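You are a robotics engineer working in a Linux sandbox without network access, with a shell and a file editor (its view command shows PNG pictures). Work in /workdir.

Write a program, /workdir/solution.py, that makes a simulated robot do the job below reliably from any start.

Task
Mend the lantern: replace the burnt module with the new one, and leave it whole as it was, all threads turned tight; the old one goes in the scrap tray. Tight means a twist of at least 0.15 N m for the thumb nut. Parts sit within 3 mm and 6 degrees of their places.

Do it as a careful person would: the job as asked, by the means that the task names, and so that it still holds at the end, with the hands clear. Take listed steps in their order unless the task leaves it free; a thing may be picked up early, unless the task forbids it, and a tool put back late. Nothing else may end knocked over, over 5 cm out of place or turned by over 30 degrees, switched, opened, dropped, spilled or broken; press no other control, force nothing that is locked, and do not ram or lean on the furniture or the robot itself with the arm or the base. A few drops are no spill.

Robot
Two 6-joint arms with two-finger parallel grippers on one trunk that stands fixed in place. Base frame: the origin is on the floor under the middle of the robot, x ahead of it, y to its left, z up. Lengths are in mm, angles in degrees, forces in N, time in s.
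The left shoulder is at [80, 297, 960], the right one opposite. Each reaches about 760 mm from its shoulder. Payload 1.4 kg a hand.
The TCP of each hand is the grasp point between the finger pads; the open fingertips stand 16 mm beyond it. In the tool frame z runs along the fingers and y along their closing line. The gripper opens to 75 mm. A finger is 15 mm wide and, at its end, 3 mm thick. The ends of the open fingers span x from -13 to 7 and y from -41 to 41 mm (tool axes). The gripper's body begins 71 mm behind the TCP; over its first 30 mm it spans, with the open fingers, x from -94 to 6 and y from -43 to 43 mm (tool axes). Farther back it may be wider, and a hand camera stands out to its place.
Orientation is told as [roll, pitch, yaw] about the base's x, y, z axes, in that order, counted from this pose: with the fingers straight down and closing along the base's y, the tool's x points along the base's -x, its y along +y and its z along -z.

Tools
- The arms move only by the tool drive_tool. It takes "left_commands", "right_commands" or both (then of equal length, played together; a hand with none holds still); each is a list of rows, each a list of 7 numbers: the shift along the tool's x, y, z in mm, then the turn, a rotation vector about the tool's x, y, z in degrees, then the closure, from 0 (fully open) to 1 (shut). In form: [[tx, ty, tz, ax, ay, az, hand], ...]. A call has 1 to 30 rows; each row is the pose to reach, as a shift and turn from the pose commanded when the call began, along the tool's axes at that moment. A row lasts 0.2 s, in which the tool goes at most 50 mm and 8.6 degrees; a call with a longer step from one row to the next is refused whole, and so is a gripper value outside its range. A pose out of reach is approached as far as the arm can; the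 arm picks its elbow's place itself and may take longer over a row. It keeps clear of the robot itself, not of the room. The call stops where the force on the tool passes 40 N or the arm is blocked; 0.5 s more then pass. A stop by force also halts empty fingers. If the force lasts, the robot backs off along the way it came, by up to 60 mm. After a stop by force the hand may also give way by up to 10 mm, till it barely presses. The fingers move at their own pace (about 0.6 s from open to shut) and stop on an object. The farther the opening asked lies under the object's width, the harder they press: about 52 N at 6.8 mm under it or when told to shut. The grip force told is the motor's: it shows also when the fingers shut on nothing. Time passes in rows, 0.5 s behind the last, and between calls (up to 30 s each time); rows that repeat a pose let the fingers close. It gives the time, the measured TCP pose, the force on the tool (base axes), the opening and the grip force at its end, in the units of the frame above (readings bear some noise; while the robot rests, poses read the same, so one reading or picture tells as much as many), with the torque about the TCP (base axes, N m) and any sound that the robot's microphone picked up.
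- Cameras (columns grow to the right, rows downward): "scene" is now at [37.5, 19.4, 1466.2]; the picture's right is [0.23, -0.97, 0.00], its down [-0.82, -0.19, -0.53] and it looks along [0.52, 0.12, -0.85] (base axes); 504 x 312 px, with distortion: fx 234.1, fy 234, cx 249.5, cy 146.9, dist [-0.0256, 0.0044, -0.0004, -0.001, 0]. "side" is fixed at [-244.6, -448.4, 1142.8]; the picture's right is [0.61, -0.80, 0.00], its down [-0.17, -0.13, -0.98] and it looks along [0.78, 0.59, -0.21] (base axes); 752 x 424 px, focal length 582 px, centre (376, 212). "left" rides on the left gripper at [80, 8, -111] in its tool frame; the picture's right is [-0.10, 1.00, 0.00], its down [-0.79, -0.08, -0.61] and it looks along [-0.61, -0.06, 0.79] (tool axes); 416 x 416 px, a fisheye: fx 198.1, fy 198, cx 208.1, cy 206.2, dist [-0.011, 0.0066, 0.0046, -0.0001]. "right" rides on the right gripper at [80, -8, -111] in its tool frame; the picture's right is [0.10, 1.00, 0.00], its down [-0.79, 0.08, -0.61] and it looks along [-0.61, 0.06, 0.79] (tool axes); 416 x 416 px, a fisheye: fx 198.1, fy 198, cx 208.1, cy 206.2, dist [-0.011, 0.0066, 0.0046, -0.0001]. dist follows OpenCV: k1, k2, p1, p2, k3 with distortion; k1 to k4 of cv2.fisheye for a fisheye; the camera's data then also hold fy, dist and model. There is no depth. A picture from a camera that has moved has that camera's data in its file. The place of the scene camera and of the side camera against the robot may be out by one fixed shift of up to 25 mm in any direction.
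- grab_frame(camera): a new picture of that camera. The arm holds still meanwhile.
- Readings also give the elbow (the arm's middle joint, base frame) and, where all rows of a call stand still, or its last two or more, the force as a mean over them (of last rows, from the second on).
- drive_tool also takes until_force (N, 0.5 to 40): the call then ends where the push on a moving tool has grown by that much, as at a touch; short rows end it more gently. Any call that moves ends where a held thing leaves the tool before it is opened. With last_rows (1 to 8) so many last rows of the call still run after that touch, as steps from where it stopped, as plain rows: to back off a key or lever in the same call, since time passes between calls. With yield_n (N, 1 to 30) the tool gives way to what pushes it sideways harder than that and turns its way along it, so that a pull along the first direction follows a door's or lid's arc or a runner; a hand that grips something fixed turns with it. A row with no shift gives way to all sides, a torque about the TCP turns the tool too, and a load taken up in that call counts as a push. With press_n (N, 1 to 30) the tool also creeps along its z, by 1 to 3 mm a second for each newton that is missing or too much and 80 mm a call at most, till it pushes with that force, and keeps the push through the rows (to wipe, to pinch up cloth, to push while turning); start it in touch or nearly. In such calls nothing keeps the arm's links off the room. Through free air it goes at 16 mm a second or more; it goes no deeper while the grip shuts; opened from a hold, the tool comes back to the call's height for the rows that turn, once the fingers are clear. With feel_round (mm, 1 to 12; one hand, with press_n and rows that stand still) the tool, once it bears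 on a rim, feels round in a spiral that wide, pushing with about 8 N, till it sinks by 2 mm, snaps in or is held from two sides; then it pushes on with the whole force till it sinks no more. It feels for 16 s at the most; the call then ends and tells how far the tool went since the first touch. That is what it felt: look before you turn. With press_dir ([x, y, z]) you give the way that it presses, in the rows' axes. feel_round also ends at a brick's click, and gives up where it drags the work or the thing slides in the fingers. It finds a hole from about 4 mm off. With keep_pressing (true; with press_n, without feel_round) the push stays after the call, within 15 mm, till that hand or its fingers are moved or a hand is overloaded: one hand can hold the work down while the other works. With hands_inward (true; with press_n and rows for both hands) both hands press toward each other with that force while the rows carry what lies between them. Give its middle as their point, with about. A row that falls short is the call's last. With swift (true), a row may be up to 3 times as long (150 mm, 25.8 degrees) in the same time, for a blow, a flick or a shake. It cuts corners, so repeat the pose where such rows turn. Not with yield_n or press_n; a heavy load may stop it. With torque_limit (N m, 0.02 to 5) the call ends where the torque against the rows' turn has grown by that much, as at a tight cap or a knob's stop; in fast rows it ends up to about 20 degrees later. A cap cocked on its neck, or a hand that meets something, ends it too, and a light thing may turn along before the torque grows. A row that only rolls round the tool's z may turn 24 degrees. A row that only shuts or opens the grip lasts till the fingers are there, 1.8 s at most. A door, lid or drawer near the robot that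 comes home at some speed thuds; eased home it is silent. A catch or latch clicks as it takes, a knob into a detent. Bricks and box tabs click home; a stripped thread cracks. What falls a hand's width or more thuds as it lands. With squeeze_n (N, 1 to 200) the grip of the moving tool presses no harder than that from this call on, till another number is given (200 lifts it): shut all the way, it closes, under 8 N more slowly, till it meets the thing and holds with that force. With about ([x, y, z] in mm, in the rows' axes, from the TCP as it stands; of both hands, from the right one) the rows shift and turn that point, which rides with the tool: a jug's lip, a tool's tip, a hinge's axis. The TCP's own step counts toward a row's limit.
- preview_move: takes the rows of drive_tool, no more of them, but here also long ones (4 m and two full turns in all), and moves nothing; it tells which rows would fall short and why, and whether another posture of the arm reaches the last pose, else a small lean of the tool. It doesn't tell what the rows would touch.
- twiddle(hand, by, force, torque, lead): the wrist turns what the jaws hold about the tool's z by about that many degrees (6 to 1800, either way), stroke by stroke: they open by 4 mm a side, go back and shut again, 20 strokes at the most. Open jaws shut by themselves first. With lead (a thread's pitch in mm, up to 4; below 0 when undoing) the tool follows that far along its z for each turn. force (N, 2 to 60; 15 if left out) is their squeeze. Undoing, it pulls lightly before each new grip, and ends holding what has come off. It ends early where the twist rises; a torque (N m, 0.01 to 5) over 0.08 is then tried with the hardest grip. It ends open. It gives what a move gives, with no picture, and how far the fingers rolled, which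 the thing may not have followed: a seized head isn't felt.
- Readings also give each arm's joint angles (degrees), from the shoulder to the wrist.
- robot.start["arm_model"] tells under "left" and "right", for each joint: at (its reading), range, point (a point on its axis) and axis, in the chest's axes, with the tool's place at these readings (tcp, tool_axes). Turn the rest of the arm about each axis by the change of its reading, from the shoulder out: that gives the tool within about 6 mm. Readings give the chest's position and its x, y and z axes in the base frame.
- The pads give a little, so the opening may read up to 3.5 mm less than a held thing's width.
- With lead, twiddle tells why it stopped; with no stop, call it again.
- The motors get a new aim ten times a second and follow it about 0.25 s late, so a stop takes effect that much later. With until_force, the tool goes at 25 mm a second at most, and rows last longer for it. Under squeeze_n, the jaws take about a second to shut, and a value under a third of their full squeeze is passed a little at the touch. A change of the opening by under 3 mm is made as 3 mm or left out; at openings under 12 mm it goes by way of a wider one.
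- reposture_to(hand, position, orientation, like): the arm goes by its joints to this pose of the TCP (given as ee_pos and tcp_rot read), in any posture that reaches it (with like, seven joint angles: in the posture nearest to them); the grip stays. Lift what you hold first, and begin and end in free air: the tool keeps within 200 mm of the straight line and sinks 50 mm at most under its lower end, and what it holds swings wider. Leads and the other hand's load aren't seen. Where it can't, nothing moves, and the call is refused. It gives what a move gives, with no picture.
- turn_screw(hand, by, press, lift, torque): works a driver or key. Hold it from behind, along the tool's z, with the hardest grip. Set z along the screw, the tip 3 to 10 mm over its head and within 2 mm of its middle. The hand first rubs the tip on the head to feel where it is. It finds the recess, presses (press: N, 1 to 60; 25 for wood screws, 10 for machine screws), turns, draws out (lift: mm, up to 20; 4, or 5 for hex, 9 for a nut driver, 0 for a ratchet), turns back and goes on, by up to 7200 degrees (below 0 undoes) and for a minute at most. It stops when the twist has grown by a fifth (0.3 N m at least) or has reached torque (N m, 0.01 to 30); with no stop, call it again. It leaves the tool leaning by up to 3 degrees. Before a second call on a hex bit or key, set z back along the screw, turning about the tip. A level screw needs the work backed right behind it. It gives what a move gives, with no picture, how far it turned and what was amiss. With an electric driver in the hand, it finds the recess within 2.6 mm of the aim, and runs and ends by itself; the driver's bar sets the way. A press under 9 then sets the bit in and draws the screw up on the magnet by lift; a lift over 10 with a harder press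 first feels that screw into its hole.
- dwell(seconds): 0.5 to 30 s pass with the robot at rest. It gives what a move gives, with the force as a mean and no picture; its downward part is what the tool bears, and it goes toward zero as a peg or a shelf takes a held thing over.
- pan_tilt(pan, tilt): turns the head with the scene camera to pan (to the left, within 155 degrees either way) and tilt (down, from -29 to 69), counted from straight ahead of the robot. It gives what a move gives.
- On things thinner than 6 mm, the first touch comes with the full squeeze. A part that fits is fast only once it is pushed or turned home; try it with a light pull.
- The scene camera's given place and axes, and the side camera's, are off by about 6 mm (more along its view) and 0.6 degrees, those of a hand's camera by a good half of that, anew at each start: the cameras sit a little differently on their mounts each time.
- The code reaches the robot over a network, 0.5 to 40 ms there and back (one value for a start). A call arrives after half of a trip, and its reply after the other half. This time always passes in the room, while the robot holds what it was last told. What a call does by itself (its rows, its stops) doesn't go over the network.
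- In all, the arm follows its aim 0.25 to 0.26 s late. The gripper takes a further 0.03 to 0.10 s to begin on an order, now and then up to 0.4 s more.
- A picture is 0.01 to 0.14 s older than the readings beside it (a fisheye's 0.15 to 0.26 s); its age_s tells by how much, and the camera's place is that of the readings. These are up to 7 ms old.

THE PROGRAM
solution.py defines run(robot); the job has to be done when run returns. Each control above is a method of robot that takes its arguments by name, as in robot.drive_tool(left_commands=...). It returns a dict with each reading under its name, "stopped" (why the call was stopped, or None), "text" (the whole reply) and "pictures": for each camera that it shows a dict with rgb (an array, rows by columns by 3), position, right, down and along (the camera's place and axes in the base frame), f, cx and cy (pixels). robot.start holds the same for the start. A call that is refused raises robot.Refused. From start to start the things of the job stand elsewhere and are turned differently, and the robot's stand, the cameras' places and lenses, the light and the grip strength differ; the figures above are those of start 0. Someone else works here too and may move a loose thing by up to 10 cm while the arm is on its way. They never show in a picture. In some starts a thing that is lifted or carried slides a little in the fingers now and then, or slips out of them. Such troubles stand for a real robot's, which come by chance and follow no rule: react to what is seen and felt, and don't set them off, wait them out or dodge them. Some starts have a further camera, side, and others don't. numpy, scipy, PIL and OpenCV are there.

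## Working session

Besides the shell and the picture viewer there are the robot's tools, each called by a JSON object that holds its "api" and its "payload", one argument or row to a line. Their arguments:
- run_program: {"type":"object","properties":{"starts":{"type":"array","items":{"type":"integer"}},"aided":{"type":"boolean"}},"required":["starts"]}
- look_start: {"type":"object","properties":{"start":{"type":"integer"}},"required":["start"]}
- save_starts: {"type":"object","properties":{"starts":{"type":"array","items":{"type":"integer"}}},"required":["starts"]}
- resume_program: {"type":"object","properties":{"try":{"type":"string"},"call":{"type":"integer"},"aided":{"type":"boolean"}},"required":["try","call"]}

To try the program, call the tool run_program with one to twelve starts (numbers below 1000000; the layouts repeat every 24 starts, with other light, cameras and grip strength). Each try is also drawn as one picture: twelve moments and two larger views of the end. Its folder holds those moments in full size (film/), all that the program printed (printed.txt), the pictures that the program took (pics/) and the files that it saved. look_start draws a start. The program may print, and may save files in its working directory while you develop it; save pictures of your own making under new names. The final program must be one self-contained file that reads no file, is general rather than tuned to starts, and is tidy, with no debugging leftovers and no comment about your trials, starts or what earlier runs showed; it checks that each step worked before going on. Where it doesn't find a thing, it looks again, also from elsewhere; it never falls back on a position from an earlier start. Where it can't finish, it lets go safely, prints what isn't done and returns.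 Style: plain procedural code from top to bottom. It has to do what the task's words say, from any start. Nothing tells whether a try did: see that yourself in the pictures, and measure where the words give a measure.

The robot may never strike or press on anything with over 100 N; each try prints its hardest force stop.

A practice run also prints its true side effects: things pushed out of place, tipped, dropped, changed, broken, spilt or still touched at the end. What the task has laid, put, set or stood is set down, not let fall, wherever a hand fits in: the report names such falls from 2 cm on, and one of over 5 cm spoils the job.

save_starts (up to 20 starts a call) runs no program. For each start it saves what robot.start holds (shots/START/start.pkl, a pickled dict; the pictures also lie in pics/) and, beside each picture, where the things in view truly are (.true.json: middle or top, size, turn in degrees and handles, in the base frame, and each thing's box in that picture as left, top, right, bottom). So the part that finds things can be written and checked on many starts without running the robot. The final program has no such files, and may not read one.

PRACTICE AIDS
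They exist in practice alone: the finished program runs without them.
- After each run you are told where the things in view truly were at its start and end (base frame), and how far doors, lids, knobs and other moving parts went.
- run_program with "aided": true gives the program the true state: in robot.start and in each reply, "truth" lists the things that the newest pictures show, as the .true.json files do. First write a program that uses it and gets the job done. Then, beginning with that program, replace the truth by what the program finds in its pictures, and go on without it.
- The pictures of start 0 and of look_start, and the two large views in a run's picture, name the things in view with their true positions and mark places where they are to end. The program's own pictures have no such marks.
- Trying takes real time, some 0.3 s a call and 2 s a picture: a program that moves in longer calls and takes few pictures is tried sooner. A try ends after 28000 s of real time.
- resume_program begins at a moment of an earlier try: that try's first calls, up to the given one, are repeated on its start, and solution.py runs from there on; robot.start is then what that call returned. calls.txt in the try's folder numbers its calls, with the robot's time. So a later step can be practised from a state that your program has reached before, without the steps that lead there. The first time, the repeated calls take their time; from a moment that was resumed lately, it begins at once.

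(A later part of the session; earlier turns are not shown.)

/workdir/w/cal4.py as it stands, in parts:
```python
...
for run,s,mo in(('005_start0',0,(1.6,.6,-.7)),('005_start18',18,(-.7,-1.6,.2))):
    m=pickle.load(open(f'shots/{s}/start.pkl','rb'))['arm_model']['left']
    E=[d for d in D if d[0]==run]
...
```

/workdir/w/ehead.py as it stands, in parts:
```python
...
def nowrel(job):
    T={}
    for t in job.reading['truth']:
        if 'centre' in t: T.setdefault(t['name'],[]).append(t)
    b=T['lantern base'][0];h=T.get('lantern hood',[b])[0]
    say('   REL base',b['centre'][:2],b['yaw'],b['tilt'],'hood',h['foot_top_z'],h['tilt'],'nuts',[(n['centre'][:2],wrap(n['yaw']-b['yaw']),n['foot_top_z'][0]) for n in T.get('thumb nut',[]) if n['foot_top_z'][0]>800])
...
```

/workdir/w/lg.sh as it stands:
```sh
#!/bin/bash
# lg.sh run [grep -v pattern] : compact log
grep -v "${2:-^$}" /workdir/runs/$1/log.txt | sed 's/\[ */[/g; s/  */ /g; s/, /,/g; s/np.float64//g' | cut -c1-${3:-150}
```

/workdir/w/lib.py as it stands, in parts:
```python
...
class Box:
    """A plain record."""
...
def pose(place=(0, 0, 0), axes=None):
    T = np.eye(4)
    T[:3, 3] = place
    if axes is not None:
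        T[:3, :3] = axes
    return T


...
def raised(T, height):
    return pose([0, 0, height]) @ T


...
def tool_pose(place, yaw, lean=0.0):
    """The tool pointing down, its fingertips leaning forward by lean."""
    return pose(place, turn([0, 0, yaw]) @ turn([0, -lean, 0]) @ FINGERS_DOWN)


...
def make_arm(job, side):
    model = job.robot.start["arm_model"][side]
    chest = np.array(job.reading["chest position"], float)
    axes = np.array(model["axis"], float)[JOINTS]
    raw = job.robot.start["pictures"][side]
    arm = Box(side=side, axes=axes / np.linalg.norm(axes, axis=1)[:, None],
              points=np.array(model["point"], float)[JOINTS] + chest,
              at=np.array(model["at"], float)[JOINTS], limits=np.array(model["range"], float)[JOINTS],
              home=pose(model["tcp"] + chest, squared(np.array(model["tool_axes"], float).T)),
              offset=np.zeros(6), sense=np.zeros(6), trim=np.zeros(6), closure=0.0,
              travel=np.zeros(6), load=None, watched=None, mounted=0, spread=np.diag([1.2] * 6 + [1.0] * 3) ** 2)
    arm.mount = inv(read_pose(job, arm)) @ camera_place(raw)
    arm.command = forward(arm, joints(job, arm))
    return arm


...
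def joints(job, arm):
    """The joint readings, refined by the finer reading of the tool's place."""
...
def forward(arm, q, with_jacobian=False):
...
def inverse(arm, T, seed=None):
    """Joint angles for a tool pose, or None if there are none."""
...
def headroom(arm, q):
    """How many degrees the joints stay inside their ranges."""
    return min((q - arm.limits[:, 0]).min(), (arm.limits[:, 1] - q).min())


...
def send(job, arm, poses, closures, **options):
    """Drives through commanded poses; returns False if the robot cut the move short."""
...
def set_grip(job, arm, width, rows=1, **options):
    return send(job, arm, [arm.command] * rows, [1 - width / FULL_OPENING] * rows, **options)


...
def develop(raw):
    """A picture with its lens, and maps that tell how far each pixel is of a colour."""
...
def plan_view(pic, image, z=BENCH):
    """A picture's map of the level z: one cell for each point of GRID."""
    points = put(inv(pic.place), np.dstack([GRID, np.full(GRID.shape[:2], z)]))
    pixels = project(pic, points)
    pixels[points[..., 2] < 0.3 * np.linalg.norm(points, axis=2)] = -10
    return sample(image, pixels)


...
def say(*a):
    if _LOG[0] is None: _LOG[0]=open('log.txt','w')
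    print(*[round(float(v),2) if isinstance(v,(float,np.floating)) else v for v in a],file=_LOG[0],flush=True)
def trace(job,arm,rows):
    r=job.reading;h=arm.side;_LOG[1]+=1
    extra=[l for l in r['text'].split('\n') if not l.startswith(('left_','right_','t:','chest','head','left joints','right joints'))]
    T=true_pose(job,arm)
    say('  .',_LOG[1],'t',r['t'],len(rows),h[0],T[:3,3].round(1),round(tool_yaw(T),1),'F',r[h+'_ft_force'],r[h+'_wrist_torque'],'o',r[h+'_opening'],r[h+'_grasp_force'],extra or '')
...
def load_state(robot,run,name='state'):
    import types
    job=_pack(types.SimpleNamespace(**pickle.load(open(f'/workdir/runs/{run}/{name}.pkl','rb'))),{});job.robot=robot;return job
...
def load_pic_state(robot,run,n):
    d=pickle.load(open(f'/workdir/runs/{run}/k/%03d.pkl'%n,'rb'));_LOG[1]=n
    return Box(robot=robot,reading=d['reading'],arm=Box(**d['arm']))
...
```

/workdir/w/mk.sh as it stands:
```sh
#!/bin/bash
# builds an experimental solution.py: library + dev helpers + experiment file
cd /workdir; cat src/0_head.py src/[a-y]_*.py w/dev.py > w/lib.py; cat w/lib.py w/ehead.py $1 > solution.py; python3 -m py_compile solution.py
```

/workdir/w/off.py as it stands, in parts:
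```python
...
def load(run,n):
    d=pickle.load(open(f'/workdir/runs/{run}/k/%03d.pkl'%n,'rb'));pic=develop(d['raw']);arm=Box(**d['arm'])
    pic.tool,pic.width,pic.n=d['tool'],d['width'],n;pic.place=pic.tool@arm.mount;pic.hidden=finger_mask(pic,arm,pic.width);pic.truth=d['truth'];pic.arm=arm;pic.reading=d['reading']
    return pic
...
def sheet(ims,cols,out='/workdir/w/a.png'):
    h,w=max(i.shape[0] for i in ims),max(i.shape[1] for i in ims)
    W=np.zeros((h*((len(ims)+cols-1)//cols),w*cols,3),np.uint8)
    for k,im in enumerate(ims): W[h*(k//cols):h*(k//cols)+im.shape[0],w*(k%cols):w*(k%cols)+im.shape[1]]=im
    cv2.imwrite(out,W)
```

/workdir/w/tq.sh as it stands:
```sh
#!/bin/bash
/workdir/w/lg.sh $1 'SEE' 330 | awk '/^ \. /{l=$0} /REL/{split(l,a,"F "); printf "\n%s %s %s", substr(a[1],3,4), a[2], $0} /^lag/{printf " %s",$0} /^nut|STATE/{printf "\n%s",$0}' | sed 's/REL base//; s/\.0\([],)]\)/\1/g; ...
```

```bash
cd /workdir; w/lg.sh 030_start0 'SEE\|REL\|lag' 130 | sed -n '5,12p;20,32p;38,44p;48,60p'; w/lg.sh 011_start0 'SEE' 160 | sed -n '8,20p'
```

```text
 . 572 t 976.2 3 l [487.1 190.5 877. ] 91.7 F [1.1,0.2,3.0] [0.13,0.14,0.03] o 22.7 52.0 
 . 573 t 977.7 5 l [487.5 190.8 876.4] 91.4 F [3.1,0.3,8.7] [0.15,0.38,0.04] o 22.7 52.1 
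 . 574 t 979.0 4 l [486.9 190.6 876.4] 76.5 F [-2.9,1.7,4.4] [0.11,0.26,0.1] o 22.7 51.5 
 . 575 t 980.3 4 l [486.7 190.9 876.3] 61.4 F [0.8,0.3,4.0] [0.18,0.38,0.07] o 22.7 51.7 
 . 576 t 981.7 4 l [486.5 190.9 876.1] 46.5 F [-4.2,2.0,2.3] [-0.02,-0.09,0.1] o 22.7 51.7 
 . 577 t 983.0 4 l [486. 190.9 875.9] 31.4 F [-5.2,2.6,3.0] [-0.12,-0.13,0.08] o 22.7 51.8 
 . 578 t 984.3 4 l [486. 191.1 875.7] 16.1 F [-4.8,1.3,3.1] [-0.04,0.04,0.04] o 22.7 52.3 
 . 579 t 985.6 4 l [486. 191.3 875.6] 1.2 F [0.0,0.1,4.5] [-0.17,0.06,0.07] o 22.7 51.8 
 . 587 t 996.2 4 l [487.3 191. 875.3] -119.0 F [4.0,-2.1,4.4] [0.21,0.4,0.1] o 22.7 52.1 
 . 588 t 997.4 3 l [486.4 190.2 875.4] -119.1 F [-3.9,1.3,-1.6] [0.05,-0.13,0.13] o 22.7 52.0 
 . 589 t 998.5 2 l [486.6 189.9 876.8] -119.2 F [-3.1,0.5,-1.0] [-0.01,0.0,0.07] o 43.7 0.1 
 . 590 t 1001.4 12 l [486.4 189.9 874.7] 90.8 F [6.4,-1.4,0.1] [-0.01,0.07,-0.03] o 43.7 0.2 
 NUT z [0.03 0.04 -0.23] 43.34
nut 1 117.79
 . 592 t 1002.8 3 l [486.4 190.3 873.9] 91.1 F [4.6,-1.9,-0.1] [0.01,0.24,-0.06] o 22.6 51.8 
 . 593 t 1004.3 5 l [486.4 190. 872.6] 91.4 F [5.4,1.1,7.3] [-0.04,0.37,-0.1] o 22.6 51.7 
 . 594 t 1005.9 5 l [485.9 188. 872.6] 77.0 F [-3.4,0.7,3.5] [-0.07,0.01,0.1] o 22.4 51.8 
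 . 595 t 1007.2 4 l [486.4 187.9 872.6] 61.9 F [-1.9,0.9,2.7] [0.05,0.38,0.08] o 22.4 52.7 
 . 596 t 1008.5 4 l [486.2 187. 872.4] 46.7 F [-2.9,-0.2,2.2] [0.14,0.36,0.06] o 22.4 52.2 
 . 597 t 1009.8 4 l [485.8 185.8 872.1] 31.3 F [-3.5,1.2,2.1] [0.12,0.26,0.05] o 22.2 52.2 
 . 598 t 1011.1 4 l [485.9 185.5 871.8] 16.3 F [-5.3,0.5,1.7] [0.05,0.11,0.04] o 22.1 52.1 
 . 604 t 1019.1 4 l [485.9 185.2 871.9] -73.3 F [4.5,-1.5,4.2] [-0.12,0.03,0.08] o 21.1 51.9 
 . 605 t 1020.4 4 l [484.6 183.9 871.7] -88.4 F [2.7,-1.4,2.8] [-0.15,-0.05,0.16] o 21.1 51.8 
 . 606 t 1021.7 4 l [483.2 182.8 872. ] -103.4 F [4.3,-2.6,3.5] [0.01,0.37,0.19] o 21.1 51.9 
 . 607 t 1023.1 4 l [480.5 183.6 871.9] -117.7 F [3.0,-4.5,3.3] [0.32,0.45,0.33] o 21.1 51.7 
 . 608 t 1024.2 3 l [480.3 183.9 872. ] -118.2 F [-5.4,0.0,-0.3] [-0.2,-0.21,0.09] o 21.1 52.5 
 . 609 t 1025.7 2 l [480. 183.2 872.2] -118.1 F [-1.8,-0.6,0.0] [-0.05,0.02,-0.02] o 44.2 0.0 
 . 610 t 1028.7 12 l [484.8 188.1 874.8] 90.9 F [2.8,0.6,-0.6] [-0.01,0.03,0.02] o 44.2 0.1 
 . 613 t 1031.2 4 l [434.2 266.7 901.1] 99.6 F [1.4,-0.3,-1.4] [0.02,-0.03,0.0] o 44.2 0.1 
 . 614 t 1033.1 7 l [434.9 266.2 897.3] 100.7 F [-0.2,0.2,0.8] [-0.01,0.02,-0.01] o 44.2 0.1 
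 . 616 t 1035.1 7 l [434. 265.8 874.8] 101.0 F [-0.6,-0.3,-0.1] [0.02,0.05,0.02] o 44.2 0.0 
 . 618 t 1036.5 3 l [433.7 264.5 873.2] 100.6 F [-1.9,-1.0,1.4] [0.11,-0.13,-0.05] o 21.4 51.5 
 . 619 t 1038.0 5 l [433.4 265.5 872.5] 100.1 F [1.9,0.8,8.2] [0.08,0.11,0.01] o 21.4 51.8 
 . 620 t 1039.5 5 l [435.1 262.1 872.5] 85.5 F [-1.9,-0.5,2.4] [-0.05,0.33,0.11] o 21.4 52.3 
 . 621 t 1040.8 4 l [434. 258.8 872.5] 70.1 F [-3.9,-1.9,3.0] [0.22,0.03,0.13] o 21.4 51.8 
 . 622 t 1042.0 3 l [432.7 257.9 873.5] 69.3 F [-2.5,-3.7,-4.4] [0.03,0.08,0.11] o 21.4 52.1 
 . 623 t 1043.1 2 l [432.6 264.3 874. ] 69.8 F [-1.7,-0.3,-1.6] [-0.03,-0.05,0.08] o 44.5 0.0 
 . 624 t 1044.2 3 l [433.6 265.3 874.4] 99.8 F [2.7,0.7,-0.4] [-0.03,0.03,-0.03] o 44.5 0.1 
 tool in L [-48.4 0.6 134.5] [-0.2 0.2 -84.1]
 . 12 t 19.0 15 l [386.6 256.4 875.3] 100.8 F [3.5,-0.9,-1.1] [0.1,-0.04,-0.05] o 22.7 30.6 
 NOW n base [428,232,804] -30 t0 f740; mb nut [388,256,864] -178 t0 f856; mb nut [469,209,863] -30 t0 f856;
 . 13 t 22.3 14 l [386.3 259. 875.8] -115.6 F [3.2,-0.9,-0.2] [0.03,0.06,0.04] o 43.7 0.1 
 tool in L [-46. 0.7 135. ] [0.7 0.3 -86.6]
 . 15 t 25.9 15 l [386.6 255.1 875.6] 100.4 F [2.5,-1.3,-1.0] [0.07,-0.16,-0.01] o 21.4 28.9 
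 NOW n base [428,232,804] -30 t0 f740; mb nut [388,256,865] 35 t0 f857; mb nut [469,209,863] -30 t0 f856;
 . 16 t 29.2 14 l [386.3 257.9 876.7] -115.4 F [2.7,0.8,0.0] [0.02,0.05,0.08] o 43.5 0.1 
 . 17 t 32.7 15 l [387. 254.9 877.4] 100.6 F [3.2,-0.9,0.2] [0.13,-0.01,-0.03] o 21.6 28.6 
 NOW n base [428,233,804] -30 t0 f740; mb nut [388,257,865] -104 t0 f858; mb nut [469,209,864] -30 t0 f856;
 . 18 t 36.1 14 l [386.5 258.9 876.9] -115.5 F [2.3,-0.8,0.2] [0.03,-0.02,0.0] o 43.5 0.1 
 . 19 t 39.6 15 l [386.8 253.9 877.6] 100.6 F [1.9,-0.8,-0.3] [0.12,-0.06,-0.01] o 22.2 29.3 
 NOW n base [428,233,804] -30 t0 f740; mb nut [387,256,866] 115 t0 f858; mb nut [469,209,863] -30 t0 f856;
```

```bash
cd /workdir; cat > w/e22.py <<'EOF'
def raw(job,arm,rows,**k):
    job.reading=job.robot.drive_tool(left_commands=rows,**k);trace(job,arm,rows);nowrel(job)
def run(robot):
    job=load_state(robot,'029_start0','fine1');s=load_pic_state(robot,'030_start0',617);arm=job.arm=s.arm;job.reading=robot.start;L=job.lantern
    arm.load=None;arm.watched=L
    c=1-10/75
    set_grip(job,arm,10,3);nowrel(job)
    raw(job,arm,[[0,0,0,0,0,0,c]]*10,press_n=20)
    raw(job,arm,[[0,0,0,0,0,0,c]]*3)
    for lim in (.2,.3,.45,.7,1.2):
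        raw(job,arm,[[0,0,0,0,0,0,c]]*4+[[0,0,0,0,0,2*(i+1),c] for i in range(12)],press_n=20,torque_limit=lim)
    raw(job,arm,[[0,0,0,0,0,0,c]]*3)
    raw(job,arm,[[0,0,0,0,0,0,1-44/75]]*3)
EOF
w/mk.sh w/e22.py
```

```text
(no output)
```

{"api": "resume_program", "payload": {
  "try": "runs/030_start0",
  "call": 617,
  "aided": true
}}

```text
start 0: the program ran to its end; ended at 1062 s after 10 calls; force stops 0; side effects: ln hood is still touched; picture: runs/031_start0/film.png
truly, at the start (base frame, mm): lantern base middle [429.0, 232.0, 804.0], turned -31.0 degrees; new module middle [556.0, 151.0, 760.0], turned 125.0 degrees; cone reflector middle [429.0, 232.0, 811.0], turned -31.0 degrees; lantern globe middle [429.0, 232.0, 818.0], turned -31.0 degrees; lantern hood middle [429.0, 232.0, 860.0], turned -31.0 degrees; thumb nut middle [389.0, 256.0, 863.0], turned -31.0 degrees; thumb nut middle [469.0, 207.0, 863.0], turned -31.0 degrees; burnt module middle [429.0, 232.0, 812.0], turned -31.0 degrees; scrap tray top [544.0, 12.0, 744.0], turned -176.0 degrees; scrap tray middle [544.0, 12.0, 753.0], turned -176.0 degrees
truly, at the end (base frame, mm): lantern base middle [378.0, 208.0, 812.0], turned -151.0 degrees; new module middle [379.0, 209.0, 820.0], turned 29.0 degrees; cone reflector middle [379.0, 210.0, 818.0], turned -128.0 degrees; lantern globe middle [379.0, 210.0, 825.0], turned -148.0 degrees; lantern hood middle [381.0, 215.0, 867.0], turned -151.0 degrees; thumb nut middle [422.0, 239.0, 865.0], turned -17.0 degrees; thumb nut middle [340.0, 193.0, 876.0], turned 85.0 degrees; burnt module middle [352.0, 480.0, 760.0], turned 32.0 degrees; scrap tray top [544.0, 12.0, 744.0], turned -176.0 degrees; scrap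 tray middle [544.0, 12.0, 753.0], turned -176.0 degrees; leaflet middle [779.0, 130.0, 873.0], turned -105.0 degrees; round lens middle [435.0, 620.0, 745.0], turned -90.0 degrees; wide reflector middle [525.0, 610.0, 751.0], turned -90.0 degrees; torch bezel middle [615.0, 590.0, 750.0], turned -90.0 degrees
```

```bash
cd /workdir; w/lg.sh 031_start0 'SEE' 330 | sed 's/\.0\([],)]\)/\1/g'
```

```text
 . 618 t 1036.5 3 l [434.3 265.3 873.1] 100.7 F [-1.4,-0.6,1] [0.17,-0.15,-0.05] o 21.4 52.3 
 REL base [456,222] -60.0 0 hood [844,875] 0 nuts [([432,263],135,856),([479,182],-125,856)]
 . 619 t 1039.0 10 l [434.2 264.4 871.3] 100.4 F [0.8,2.7,17.8] [0.17,0.49,-0.05] o 21.6 51.2 
 REL base [456,222] -60.0 0 hood [844,875] 0 nuts [([432,263],136,856),([479,181],-125,856)]
 . 620 t 1040.1 3 l [434.2 264.4 871.3] 100.4 F [1.3,1.7,18.1] [0.19,0.49,-0.08] o 21.6 51.7 
 REL base [456,222] -60.0 0 hood [844,875] 0 nuts [([432,263],136,856),([479,181],-125,856)]
 . 621 t 1041.9 16 l [434.1 263.6 872.7] 100.3 F [-2,0.3,0.6] [-0.05,-0.12,0.09] o 21.6 52.0 ['stopped in row 7 (left hand): the torque grew by the amount asked; the commanded pose is now the measured one']
 REL base [457,222] -59.0 0 hood [844,875] 0 nuts [([433,263],135,856),([481,182],-125,856)]
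 . 622 t 1048.5 16 l [433.6 256.8 871.3] 78.0 F [-2.1,0,19.7] [0.49,0.94,0.09] o 21.4 51.6 
 REL base [441,207] -80.0 2 hood [843,879] 2 nuts [([432,254],135,856),([447,162],-125,858)]
 . 623 t 1052.2 16 l [430. 249.6 871.8] 54.3 F [-2.3,0,20.5] [0.47,0.73,0.06] o 21.4 51.8 
 REL base [418,198] -104.0 4 hood [843,883] 4 nuts [([427,246],135,856),([405,155],-125,860)]
 . 624 t 1055.9 16 l [424.3 244.8 872.2] 30.7 F [-2.8,-1.3,22.5] [0.45,0.52,0.14] o 21.4 52.2 
 REL base [394,198] -128.0 5 hood [843,885] 5 nuts [([421,240],135,856),([363,166],-125,861)]
 . 625 t 1059.7 16 l [418.2 242. 872.5] 6.9 F [-3,-2.5,20.4] [0.22,0.22,0.16] o 21.4 52.1 
 REL base [374,207] -150.0 7 hood [843,886] 7 nuts [([414,237],134,857),([333,190],-125,862)]
 . 626 t 1060.8 3 l [418.3 242.2 872.5] 6.5 F [-1.3,-2.4,21.8] [0.24,0.32,0.11] o 21.4 52.2 
 REL base [374,207] -151.0 7 hood [843,887] 7 nuts [([414,237],134,857),([332,191],-125,862)]
 . 627 t 1062.1 3 l [426.5 242.2 871.9] 6.1 F [-2.7,-3.5,19.6] [0.17,0.23,0.12] o 43.8 0.1 
 REL base [378,208] -151.0 8 hood [842,891] 8 nuts [([422,239],134,856),([340,193],-124,866)]
```

```bash
cd /workdir; cat > w/e23.py <<'EOF'
def run(robot):
    job=load_state(robot,'029_start0','fine1');s=load_pic_state(robot,'030_start0',617);arm=job.arm=s.arm;job.reading=robot.start;L=job.lantern
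    arm.load=None;arm.watched=L
    data=[]
    def rec():
        q=joints(job,arm);qc=inverse(arm,arm.command,q);T,J=forward(arm,q,True)
        W=np.r_[np.array(job.reading['left_ft_force'])/1000,job.reading['left_wrist_torque']]
        data.append((qc-q,-J.T@W));say('dq',qc-q,'tau',-J.T@W)
    set_grip(job,arm,10,3);rec()
    T0=arm.command.copy();u=L.pose[:3,0]
    q0=inverse(arm,T0,joints(job,arm))
    rng=np.random.default_rng(0)
    P=raised(T0,-20);P[:3,3]+=u*15
    q1=inverse(arm,P,q0)
    for k in range(14):
        q=q1+rng.uniform(-1,1,6)*[.6,1,1,1,1,.4]
        send(job,arm,[forward(arm,q)]*4,[arm.closure]*4);rec();nowrel(job)
    pickle.dump(data,open('data.pkl','wb'))
EOF
w/mk.sh w/e23.py
```

```text
(no output)
```

{"api": "resume_program", "payload": {
  "try": "runs/030_start0",
  "call": 617,
  "aided": true
}}

```text
start 0: the program ran to its end; ended at 1055 s after 15 calls; force stops 0; side effects: ln hood is still touched; ln nut0 is still touched; picture: runs/032_start0/film.png
truly, at the start (base frame, mm): lantern base middle [429.0, 232.0, 804.0], turned -31.0 degrees; new module middle [556.0, 151.0, 760.0], turned 125.0 degrees; cone reflector middle [429.0, 232.0, 811.0], turned -31.0 degrees; lantern globe middle [429.0, 232.0, 818.0], turned -31.0 degrees; lantern hood middle [429.0, 232.0, 860.0], turned -31.0 degrees; thumb nut middle [389.0, 256.0, 863.0], turned -31.0 degrees; thumb nut middle [469.0, 207.0, 863.0], turned -31.0 degrees; burnt module middle [429.0, 232.0, 812.0], turned -31.0 degrees; scrap tray top [544.0, 12.0, 744.0], turned -176.0 degrees; scrap tray middle [544.0, 12.0, 753.0], turned -176.0 degrees
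truly, at the end (base frame, mm): lantern base middle [458.0, 222.0, 805.0], turned -60.0 degrees; new module middle [457.0, 222.0, 812.0], turned 120.0 degrees; cone reflector middle [457.0, 223.0, 811.0], turned -37.0 degrees; lantern globe middle [457.0, 222.0, 818.0], turned -57.0 degrees; lantern hood middle [458.0, 223.0, 860.0], turned -60.0 degrees; thumb nut middle [435.0, 263.0, 864.0], turned 76.0 degrees; thumb nut middle [482.0, 182.0, 864.0], turned 175.0 degrees; burnt module middle [352.0, 480.0, 760.0], turned 32.0 degrees; scrap tray top [544.0, 12.0, 744.0], turned -176.0 degrees; scrap tray middle [544.0, 12.0, 753.0], turned -176.0 degrees; leaflet middle [779.0, 130.0, 873.0], turned -105.0 degrees; wide reflector middle [525.0, 610.0, 751.0], turned -90.0 degrees; round lens middle [435.0, 620.0, 745.0], turned -90.0 degrees; torch bezel middle [615.0, 590.0, 750.0], turned -90.0 degrees
```

```bash
cd /workdir; python3 - <<'EOF'
import pickle,numpy as np
np.set_printoptions(precision=3,suppress=True,linewidth=160)
d=pickle.load(open('runs/032_start0/data.pkl','rb'));dq=np.array([a for a,b in d]);t=np.array([b for a,b in d])
for j in range(6):
    A=np.c_[dq[:,j],np.ones(len(dq))];c=np.linalg.lstsq(A,t[:,j],rcond=None)[0];print(j,c,np.std(A@c-t[:,j]),dq[:,j].min(),dq[:,j].max())
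EOF
w/tq.sh 032_start0 | cut -c1-110
```

```text
0 [0.826 0.034] 0.20371828625337524 0.15468538644276597 1.5137103071929803
1 [1.272 0.333] 0.7700711435911409 0.15111463699923533 3.4828297378649573
2 [ 1.546 -0.363] 0.5289492433193178 -0.10875198510035489 2.095808705617074
3 [ 0.202 -0.104] 0.48648736547767324 -5.22345954747518 0.35907862209405295
4 [ 0.121 -0.165] 0.11260156784587196 -0.8471045834830022 0.624792365258628
5 [ 0.137 -0.091] 0.10117560225735069 1.0607618138014772 2.876082027730689

 619 [-9,4.2,8.2] [-0.07,-0.25,-0.07] o 21.4 51.8 [457,223] -60.0 1 hood [844,876] 1 nuts [([434,264],135,856)
 620 [-6.7,3.3,10.7] [-0.04,-0.43,-0.04] o 21.4 52.4 [457,223] -60.0 1 hood [844,876] 1 nuts [([434,264],136,8
 621 [-3.5,3.6,9.6] [-0.02,-0.36,0] o 21.6 51.8 [457,222] -60.0 1 hood [844,876] 1 nuts [([434,264],136,856),(
 622 [-5.9,2.5,8.5] [0.06,-0.12,-0.04] o 21.4 51.6 [457,222] -60.0 1 hood [844,876] 1 nuts [([434,263],136,856
 623 [-1.7,2.6,12.8] [0.25,-0.25,-0.03] o 21.4 51.4 [457,222] -60.0 1 hood [844,876] 1 nuts [([434,263],136,85
 624 [-6.4,2.8,9.1] [0.03,-0.21,-0.01] o 21.6 52.2 [457,222] -60.0 1 hood [844,876] 1 nuts [([434,263],136,856
 625 [-5.1,3.7,14.4] [0.28,-0.35,-0.03] o 21.6 52.1 [457,222] -60.0 1 hood [844,876] 1 nuts [([434,263],136,85
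 626 [-6,3.9,9.6] [0.28,-0.26,-0.02] o 21.4 51.6 [457,222] -60.0 1 hood [844,876] 1 nuts [([434,263],136,856),
 627 [-3.8,2.9,14.4] [0.26,-0.15,0.03] o 21.4 52.3 [457,222] -60.0 1 hood [844,876] 1 nuts [([434,263],136,856
 628 [-3.8,1.8,9.7] [0.22,-0.26,-0.05] o 21.4 52.4 [457,222] -60.0 1 hood [844,876] 1 nuts [([434,263],136,856
 629 [-7.5,2.9,6.8] [0.12,-0.15,-0.13] o 21.4 52.0 [457,222] -60.0 1 hood [844,876] 1 nuts [([435,263],136,856
 630 [-6.3,2.3,14.4] [0.27,-0.19,-0.06] o 21.4 52.3 [457,222] -60.0 1 hood [844,876] 1 nuts [([435,263],136,85
 631 [-6.8,3.3,12.4] [0.21,-0.22,-0.06] o 21.4 51.7 [458,222] -60.0 1 hood [844,876] 1 nuts [([435,263],136,85
 632 [-1.6,3.6,13.9] [0.18,-0.29,-0.02] o 21.4 51.9 [458,222] -60.0 1 hood [844,876] 1 nuts [([435,263],136,85
```

```bash
cd /workdir; cat w/tab.py | head -30; python3 w/tab.py; cat > w/t2.py <<'EOF'
import sys;sys.path.insert(0,'w')
from lib import *
s=pickle.load(open('shots/0/start.pkl','rb'));job=Box(robot=Box(start=s),reading=s)
arm=make_arm(job,'right');print(arm.limits.T, arm.axes, arm.points)
for lean in (45,60,70):
  print('lean',lean)
  for r in (350,400,450,500,550,600,650,700,730):
    row=[]
    for d in (-60,-40,-20,0,20,40,60):
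        p=[60+r*np.cos(.9),-300+r*np.sin(.9),853];q=inverse(arm,tool_pose(p,51.6+d,lean))
        row.append('  -- ' if q is None else '%5.0f'%headroom(arm,q))
        if d==0: q0=q
    print(r,*row,q0)
EOF
python3 w/t2.py
```

```text
import json,numpy as np,glob,pickle
def things(s):
    D={}
    for f in glob.glob(f'shots/{s}/pics/000_*.true.json'):
        for t in json.load(open(f))['things']:
            if 'centre' in t: D.setdefault(t['name'],[]);  D[t['name']]+=[t] if all(u['centre']!=t['centre'] for u in D[t['name']]) else []
    return D
if __name__=='__main__':
  for s in range(24):
    D=things(s);o=f'{s:2d} '
    for n in('lantern base','new module','scrap tray','leaflet'):
        for t in D.get(n,[])[:1]:
            c=np.array(t['centre'][:2]);o+=f"| {n[-6:]} {c[0]:4.0f},{c[1]:4.0f} y{t['yaw']:4.0f} "
            if n!='leaflet': o+=f"L{np.hypot(*(c-[60,300])):4.0f} R{np.hypot(*(c-[60,-300])):4.0f} "
    print(o,[int(t['yaw']) for t in D.get('thumb nut',[])])
 0 | n base  429, 232 y -31 L 375 R 647 | module  556, 151 y 125 L 518 R 670 | p tray  544,  12 y-176 L 563 R 576  [-31, -31]
 1 | n base  451, 111 y -46 L 434 R 567 | module  409,-118 y-117 L 545 R 394 | p tray  515,-170 y -90 L 654 R 473  [-46, -46]
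 2 | n base  503, 239 y -75 L 447 R 698 | module  399,  11 y 108 L 445 R 460 | p tray  543,  27 y  15 L 555 R 583  [-75, -75]
 3 | n base  524, 231 y -73 L 469 R 705 | module  490, 413 y  74 L 445 R 833 | p tray  294, 192 y -39 L 258 R 545  [-73, -73]
 4 | n base  391, 114 y -54 L 380 R 530 | module  506,  78 y  95 L 498 R 585 | p tray  353, -60 y-178 L 464 R 379  [-54, -54]
 5 | n base  487,  50 y -62 L 495 R 552 | module  582, 242 y 156 L 525 R 752 | p tray  615,-170 y -90 L 727 R 570  [-62, -62]
 6 | n base  503,  55 y-160 L 506 R 568 | module  486, 257 y -35 L 428 R 701 | p tray  515,-170 y -90 L 654 R 473  [-160, -160]
 7 | n base  395, 180 y-110 L 356 R 585 | module  658, 298 y -52 L 598 R 846 | p tray  605,  39 y 101 L 604 R 642  [-110, -110]
 8 | n base  316,-106 y-114 L 480 R 321 | module  526, 229 y 111 L 471 R 705 | p tray  536,  43 y -73 L 541 R 587  [-114, -114]
 9 | n base  432, 107 y -61 L 419 R 551 | module  457, -25 y 123 L 513 R 483 | p tray  565, -70 y -90 L 626 R 555  [-61, -61]
10 | n base  456, -72 y -85 L 543 R 457 | module  565, 202 y  45 L 514 R 712 | p tray  615, -70 y -90 L 667 R 601  [-85, -85]
11 | n base  496, 205 y -41 L 446 R 667 | module  415, -26 y-170 L 482 R 448 | p tray  515,-170 y -90 L 654 R 473  [-41, -41]
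12 | n base  442, -66 y -80 L 529 R 448 | module  581, 180 y -49 L 535 R 708 | p tray  600, -46 y-179 L 641 R 597  [-80, -80]
13 | n base  497,  82 y-121 L 488 R 580 | module  353, 184 y  91 L 315 R 566 | p tray  465, -70 y -90 L 549 R 466 | eaflet  705, 120 y -92  [-121, -121]
14 | n base  453,  45 y-110 L 468 R 523 | module  546, 268 y  89 L 487 R 748 | p tray  615,-170 y -90 L 727 R 570  [-110, -110]
15 | n base  406,  71 y -99 L 415 R 507 | module  486, 385 y-112 L 434 R 807 | p tray  565, -20 y -90 L 598 R 577  [-99, -99]
16 | n base  515, 156 y -64 L 477 R 644 | module  697, 150 y -98 L 654 R 780 | p tray  599, -30 y 161 L 632 R 603  [-64, -64]
17 | n base  449,  -9 y -95 L 497 R 486 | module  411, 108 y-164 L 400 R 538 | p tray  618, -51 y 149 L 659 R 611  [-95, -95]
18 | n base  391, 258 y -58 L 334 R 649 | module  383,  56 y 104 L 405 R 481 | p tray  505,  48 y-142 L 511 R 565  [-58, -58]
19 | n base  480, 272 y -98 L 421 R 710 | module  623, 265 y 117 L 564 R 798 | p tray  519,  91 y 129 L 504 R 603  [-98, -98]
20 | n base  528, 209 y-138 L 477 R 691 | module  376, -39 y 169 L 463 R 410 | p tray  539,  51 y 164 L 540 R 594  [-138, -138]
21 | n base  483, -52 y -25 L 550 R 490 | module  345,  85 y 165 L 357 R 479 | p tray  515,-220 y -90 L 691 R 462  [-25, -25]
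22 | n base  386, 221 y-123 L 335 R 615 | module  443, 415 y-163 L 400 R 811 | p tray  397,  40 y  96 L 426 R 479  [-123, -123]
23 | n base  363, -35 y -84 L 452 R 403 | module  298,-318 y-138 L 662 R 239 | p tray  404,-262 y  90 L 659 R 346 | eaflet  643,-392 y-135  [-84, -84]
[[-148.  -88.    2.  -88.    2. -118.]
 [ 173.  118.  175.   88.  178.  118.]] [[ 0.    0.    1.  ]
 [-0.    1.    0.  ]
 [-0.    1.    0.  ]
 [-0.    1.    0.  ]
 [-1.   -0.   -0.  ]
 [ 0.   -0.01 -1.  ]] [[  60.  -300.   919. ]
 [  80.  -299.9  959.9]
 [ 199.  -299.7 1195.6]
 [ 440.9 -299.2 1124.1]
 [ 480.7 -299.1 1050.2]
 [ 441.3 -299.5 1014.8]]
lean 45
350    45    40    32    30    32    40    45 [ 51.56   1.01 145.06 -11.08  89.97  -0.02]
400    46    51    44    41    44    51    46 [ 51.56  11.   133.61  -9.61  89.97  -0.02]
450    46    56    56    54    56    56    46 [ 51.56  20.19 121.09  -6.28  89.97  -0.02]
500    47    57    71    68    71    57    47 [ 51.56  29.22 107.23  -1.45  89.98  -0.02]
550    41    57    72    79    72    57    41 [51.56 38.7  91.38  4.91 89.98 -0.02]
600   --     52    66    68    66    52   --  [51.56 49.57 71.97 13.45 89.98 -0.02]
650   --    --     32    41    32   --    --  [51.56 65.1  42.51 27.38 89.98 -0.02]
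700   --    --    --    --    --    --    --  None
730   --    --    --    --    --    --    --  None
lean 60
350    29    29    19    16    19    29    29 [ 51.55   1.74 159.43 -41.17  89.96  -0.02]
400    30    40    30    27    30    40    30 [ 51.56  11.08 148.11 -39.19  89.96  -0.02]
450    31    45    42    39    42    45    31 [ 51.56  19.31 136.08 -35.4   89.97  -0.01]
500    32    46    55    52    55    46    32 [ 51.56  27.21 123.2  -30.41  89.97  -0.01]
550    32    47    66    64    66    47    32 [ 51.56  35.25 109.12 -24.38  89.97  -0.01]
600    33    47    67    71    67    47    33 [ 51.56  43.94  93.19 -17.13  89.97  -0.01]
650   --     48    62    64    62    48   --  [51.56 54.08 73.9  -7.98 89.97 -0.01]
700   --    --     33    44    33   --    --  [51.56 68.53 45.56  5.9  89.97 -0.01]
730   --    --    --    --    --    --    --  None
lean 70
350    19    23    12     8    12    23    19 [ 51.55  10.93 166.91 -67.85  89.96  -0.01]
400    20    33    23    20    23    33    20 [ 51.55  17.32 155.38 -62.7   89.96  -0.01]
450    21    38    35    31    35    38    21 [ 51.56  23.61 143.41 -57.02  89.96  -0.01]
500    22    39    42    37    42    39    22 [ 51.56  30.07 130.81 -50.88  89.96  -0.01]
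550    23    41    48    44    48    41    23 [ 51.56  36.91 117.29 -44.2   89.96  -0.01]
600    24    42    56    51    56    42    24 [ 51.56  44.39 102.36 -36.75  89.96  -0.01]
650   --     42    63    60    63    42   --  [ 51.56  53.    85.07 -28.08  89.96  -0.01]
700   --     21    51    54    51    21   --  [ 51.56  63.98  62.93 -16.91  89.96  -0.01]
730   --    --     28    41    28   --    --  [51.56 73.77 43.08 -6.85 89.96 -0.01]
```

```bash
cd /workdir; cat > w/t3.py <<'EOF'
import sys;sys.path.insert(0,'w')
from off import *
ims=[]
for s in range(24):
    st=pickle.load(open(f'shots/{s}/start.pkl','rb'));pic=develop(st['pictures']['scene'])
    im=plan_view(pic,pic.rgb).astype(np.uint8)[::-1,::-1,::-1].copy()
    for y in (300,-300):
        c=(int(349-(y+700)/4),int(199-(60-100)/4));cv2.circle(im,c,105,(0,0,255));cv2.circle(im,c,60,(0,0,255))
    cv2.putText(im,str(s),(3,14),0,.5,(0,255,255));ims.append(im[:,:290])
sheet(ims,6)
EOF
python3 w/t3.py
```

```text
(no output)
```

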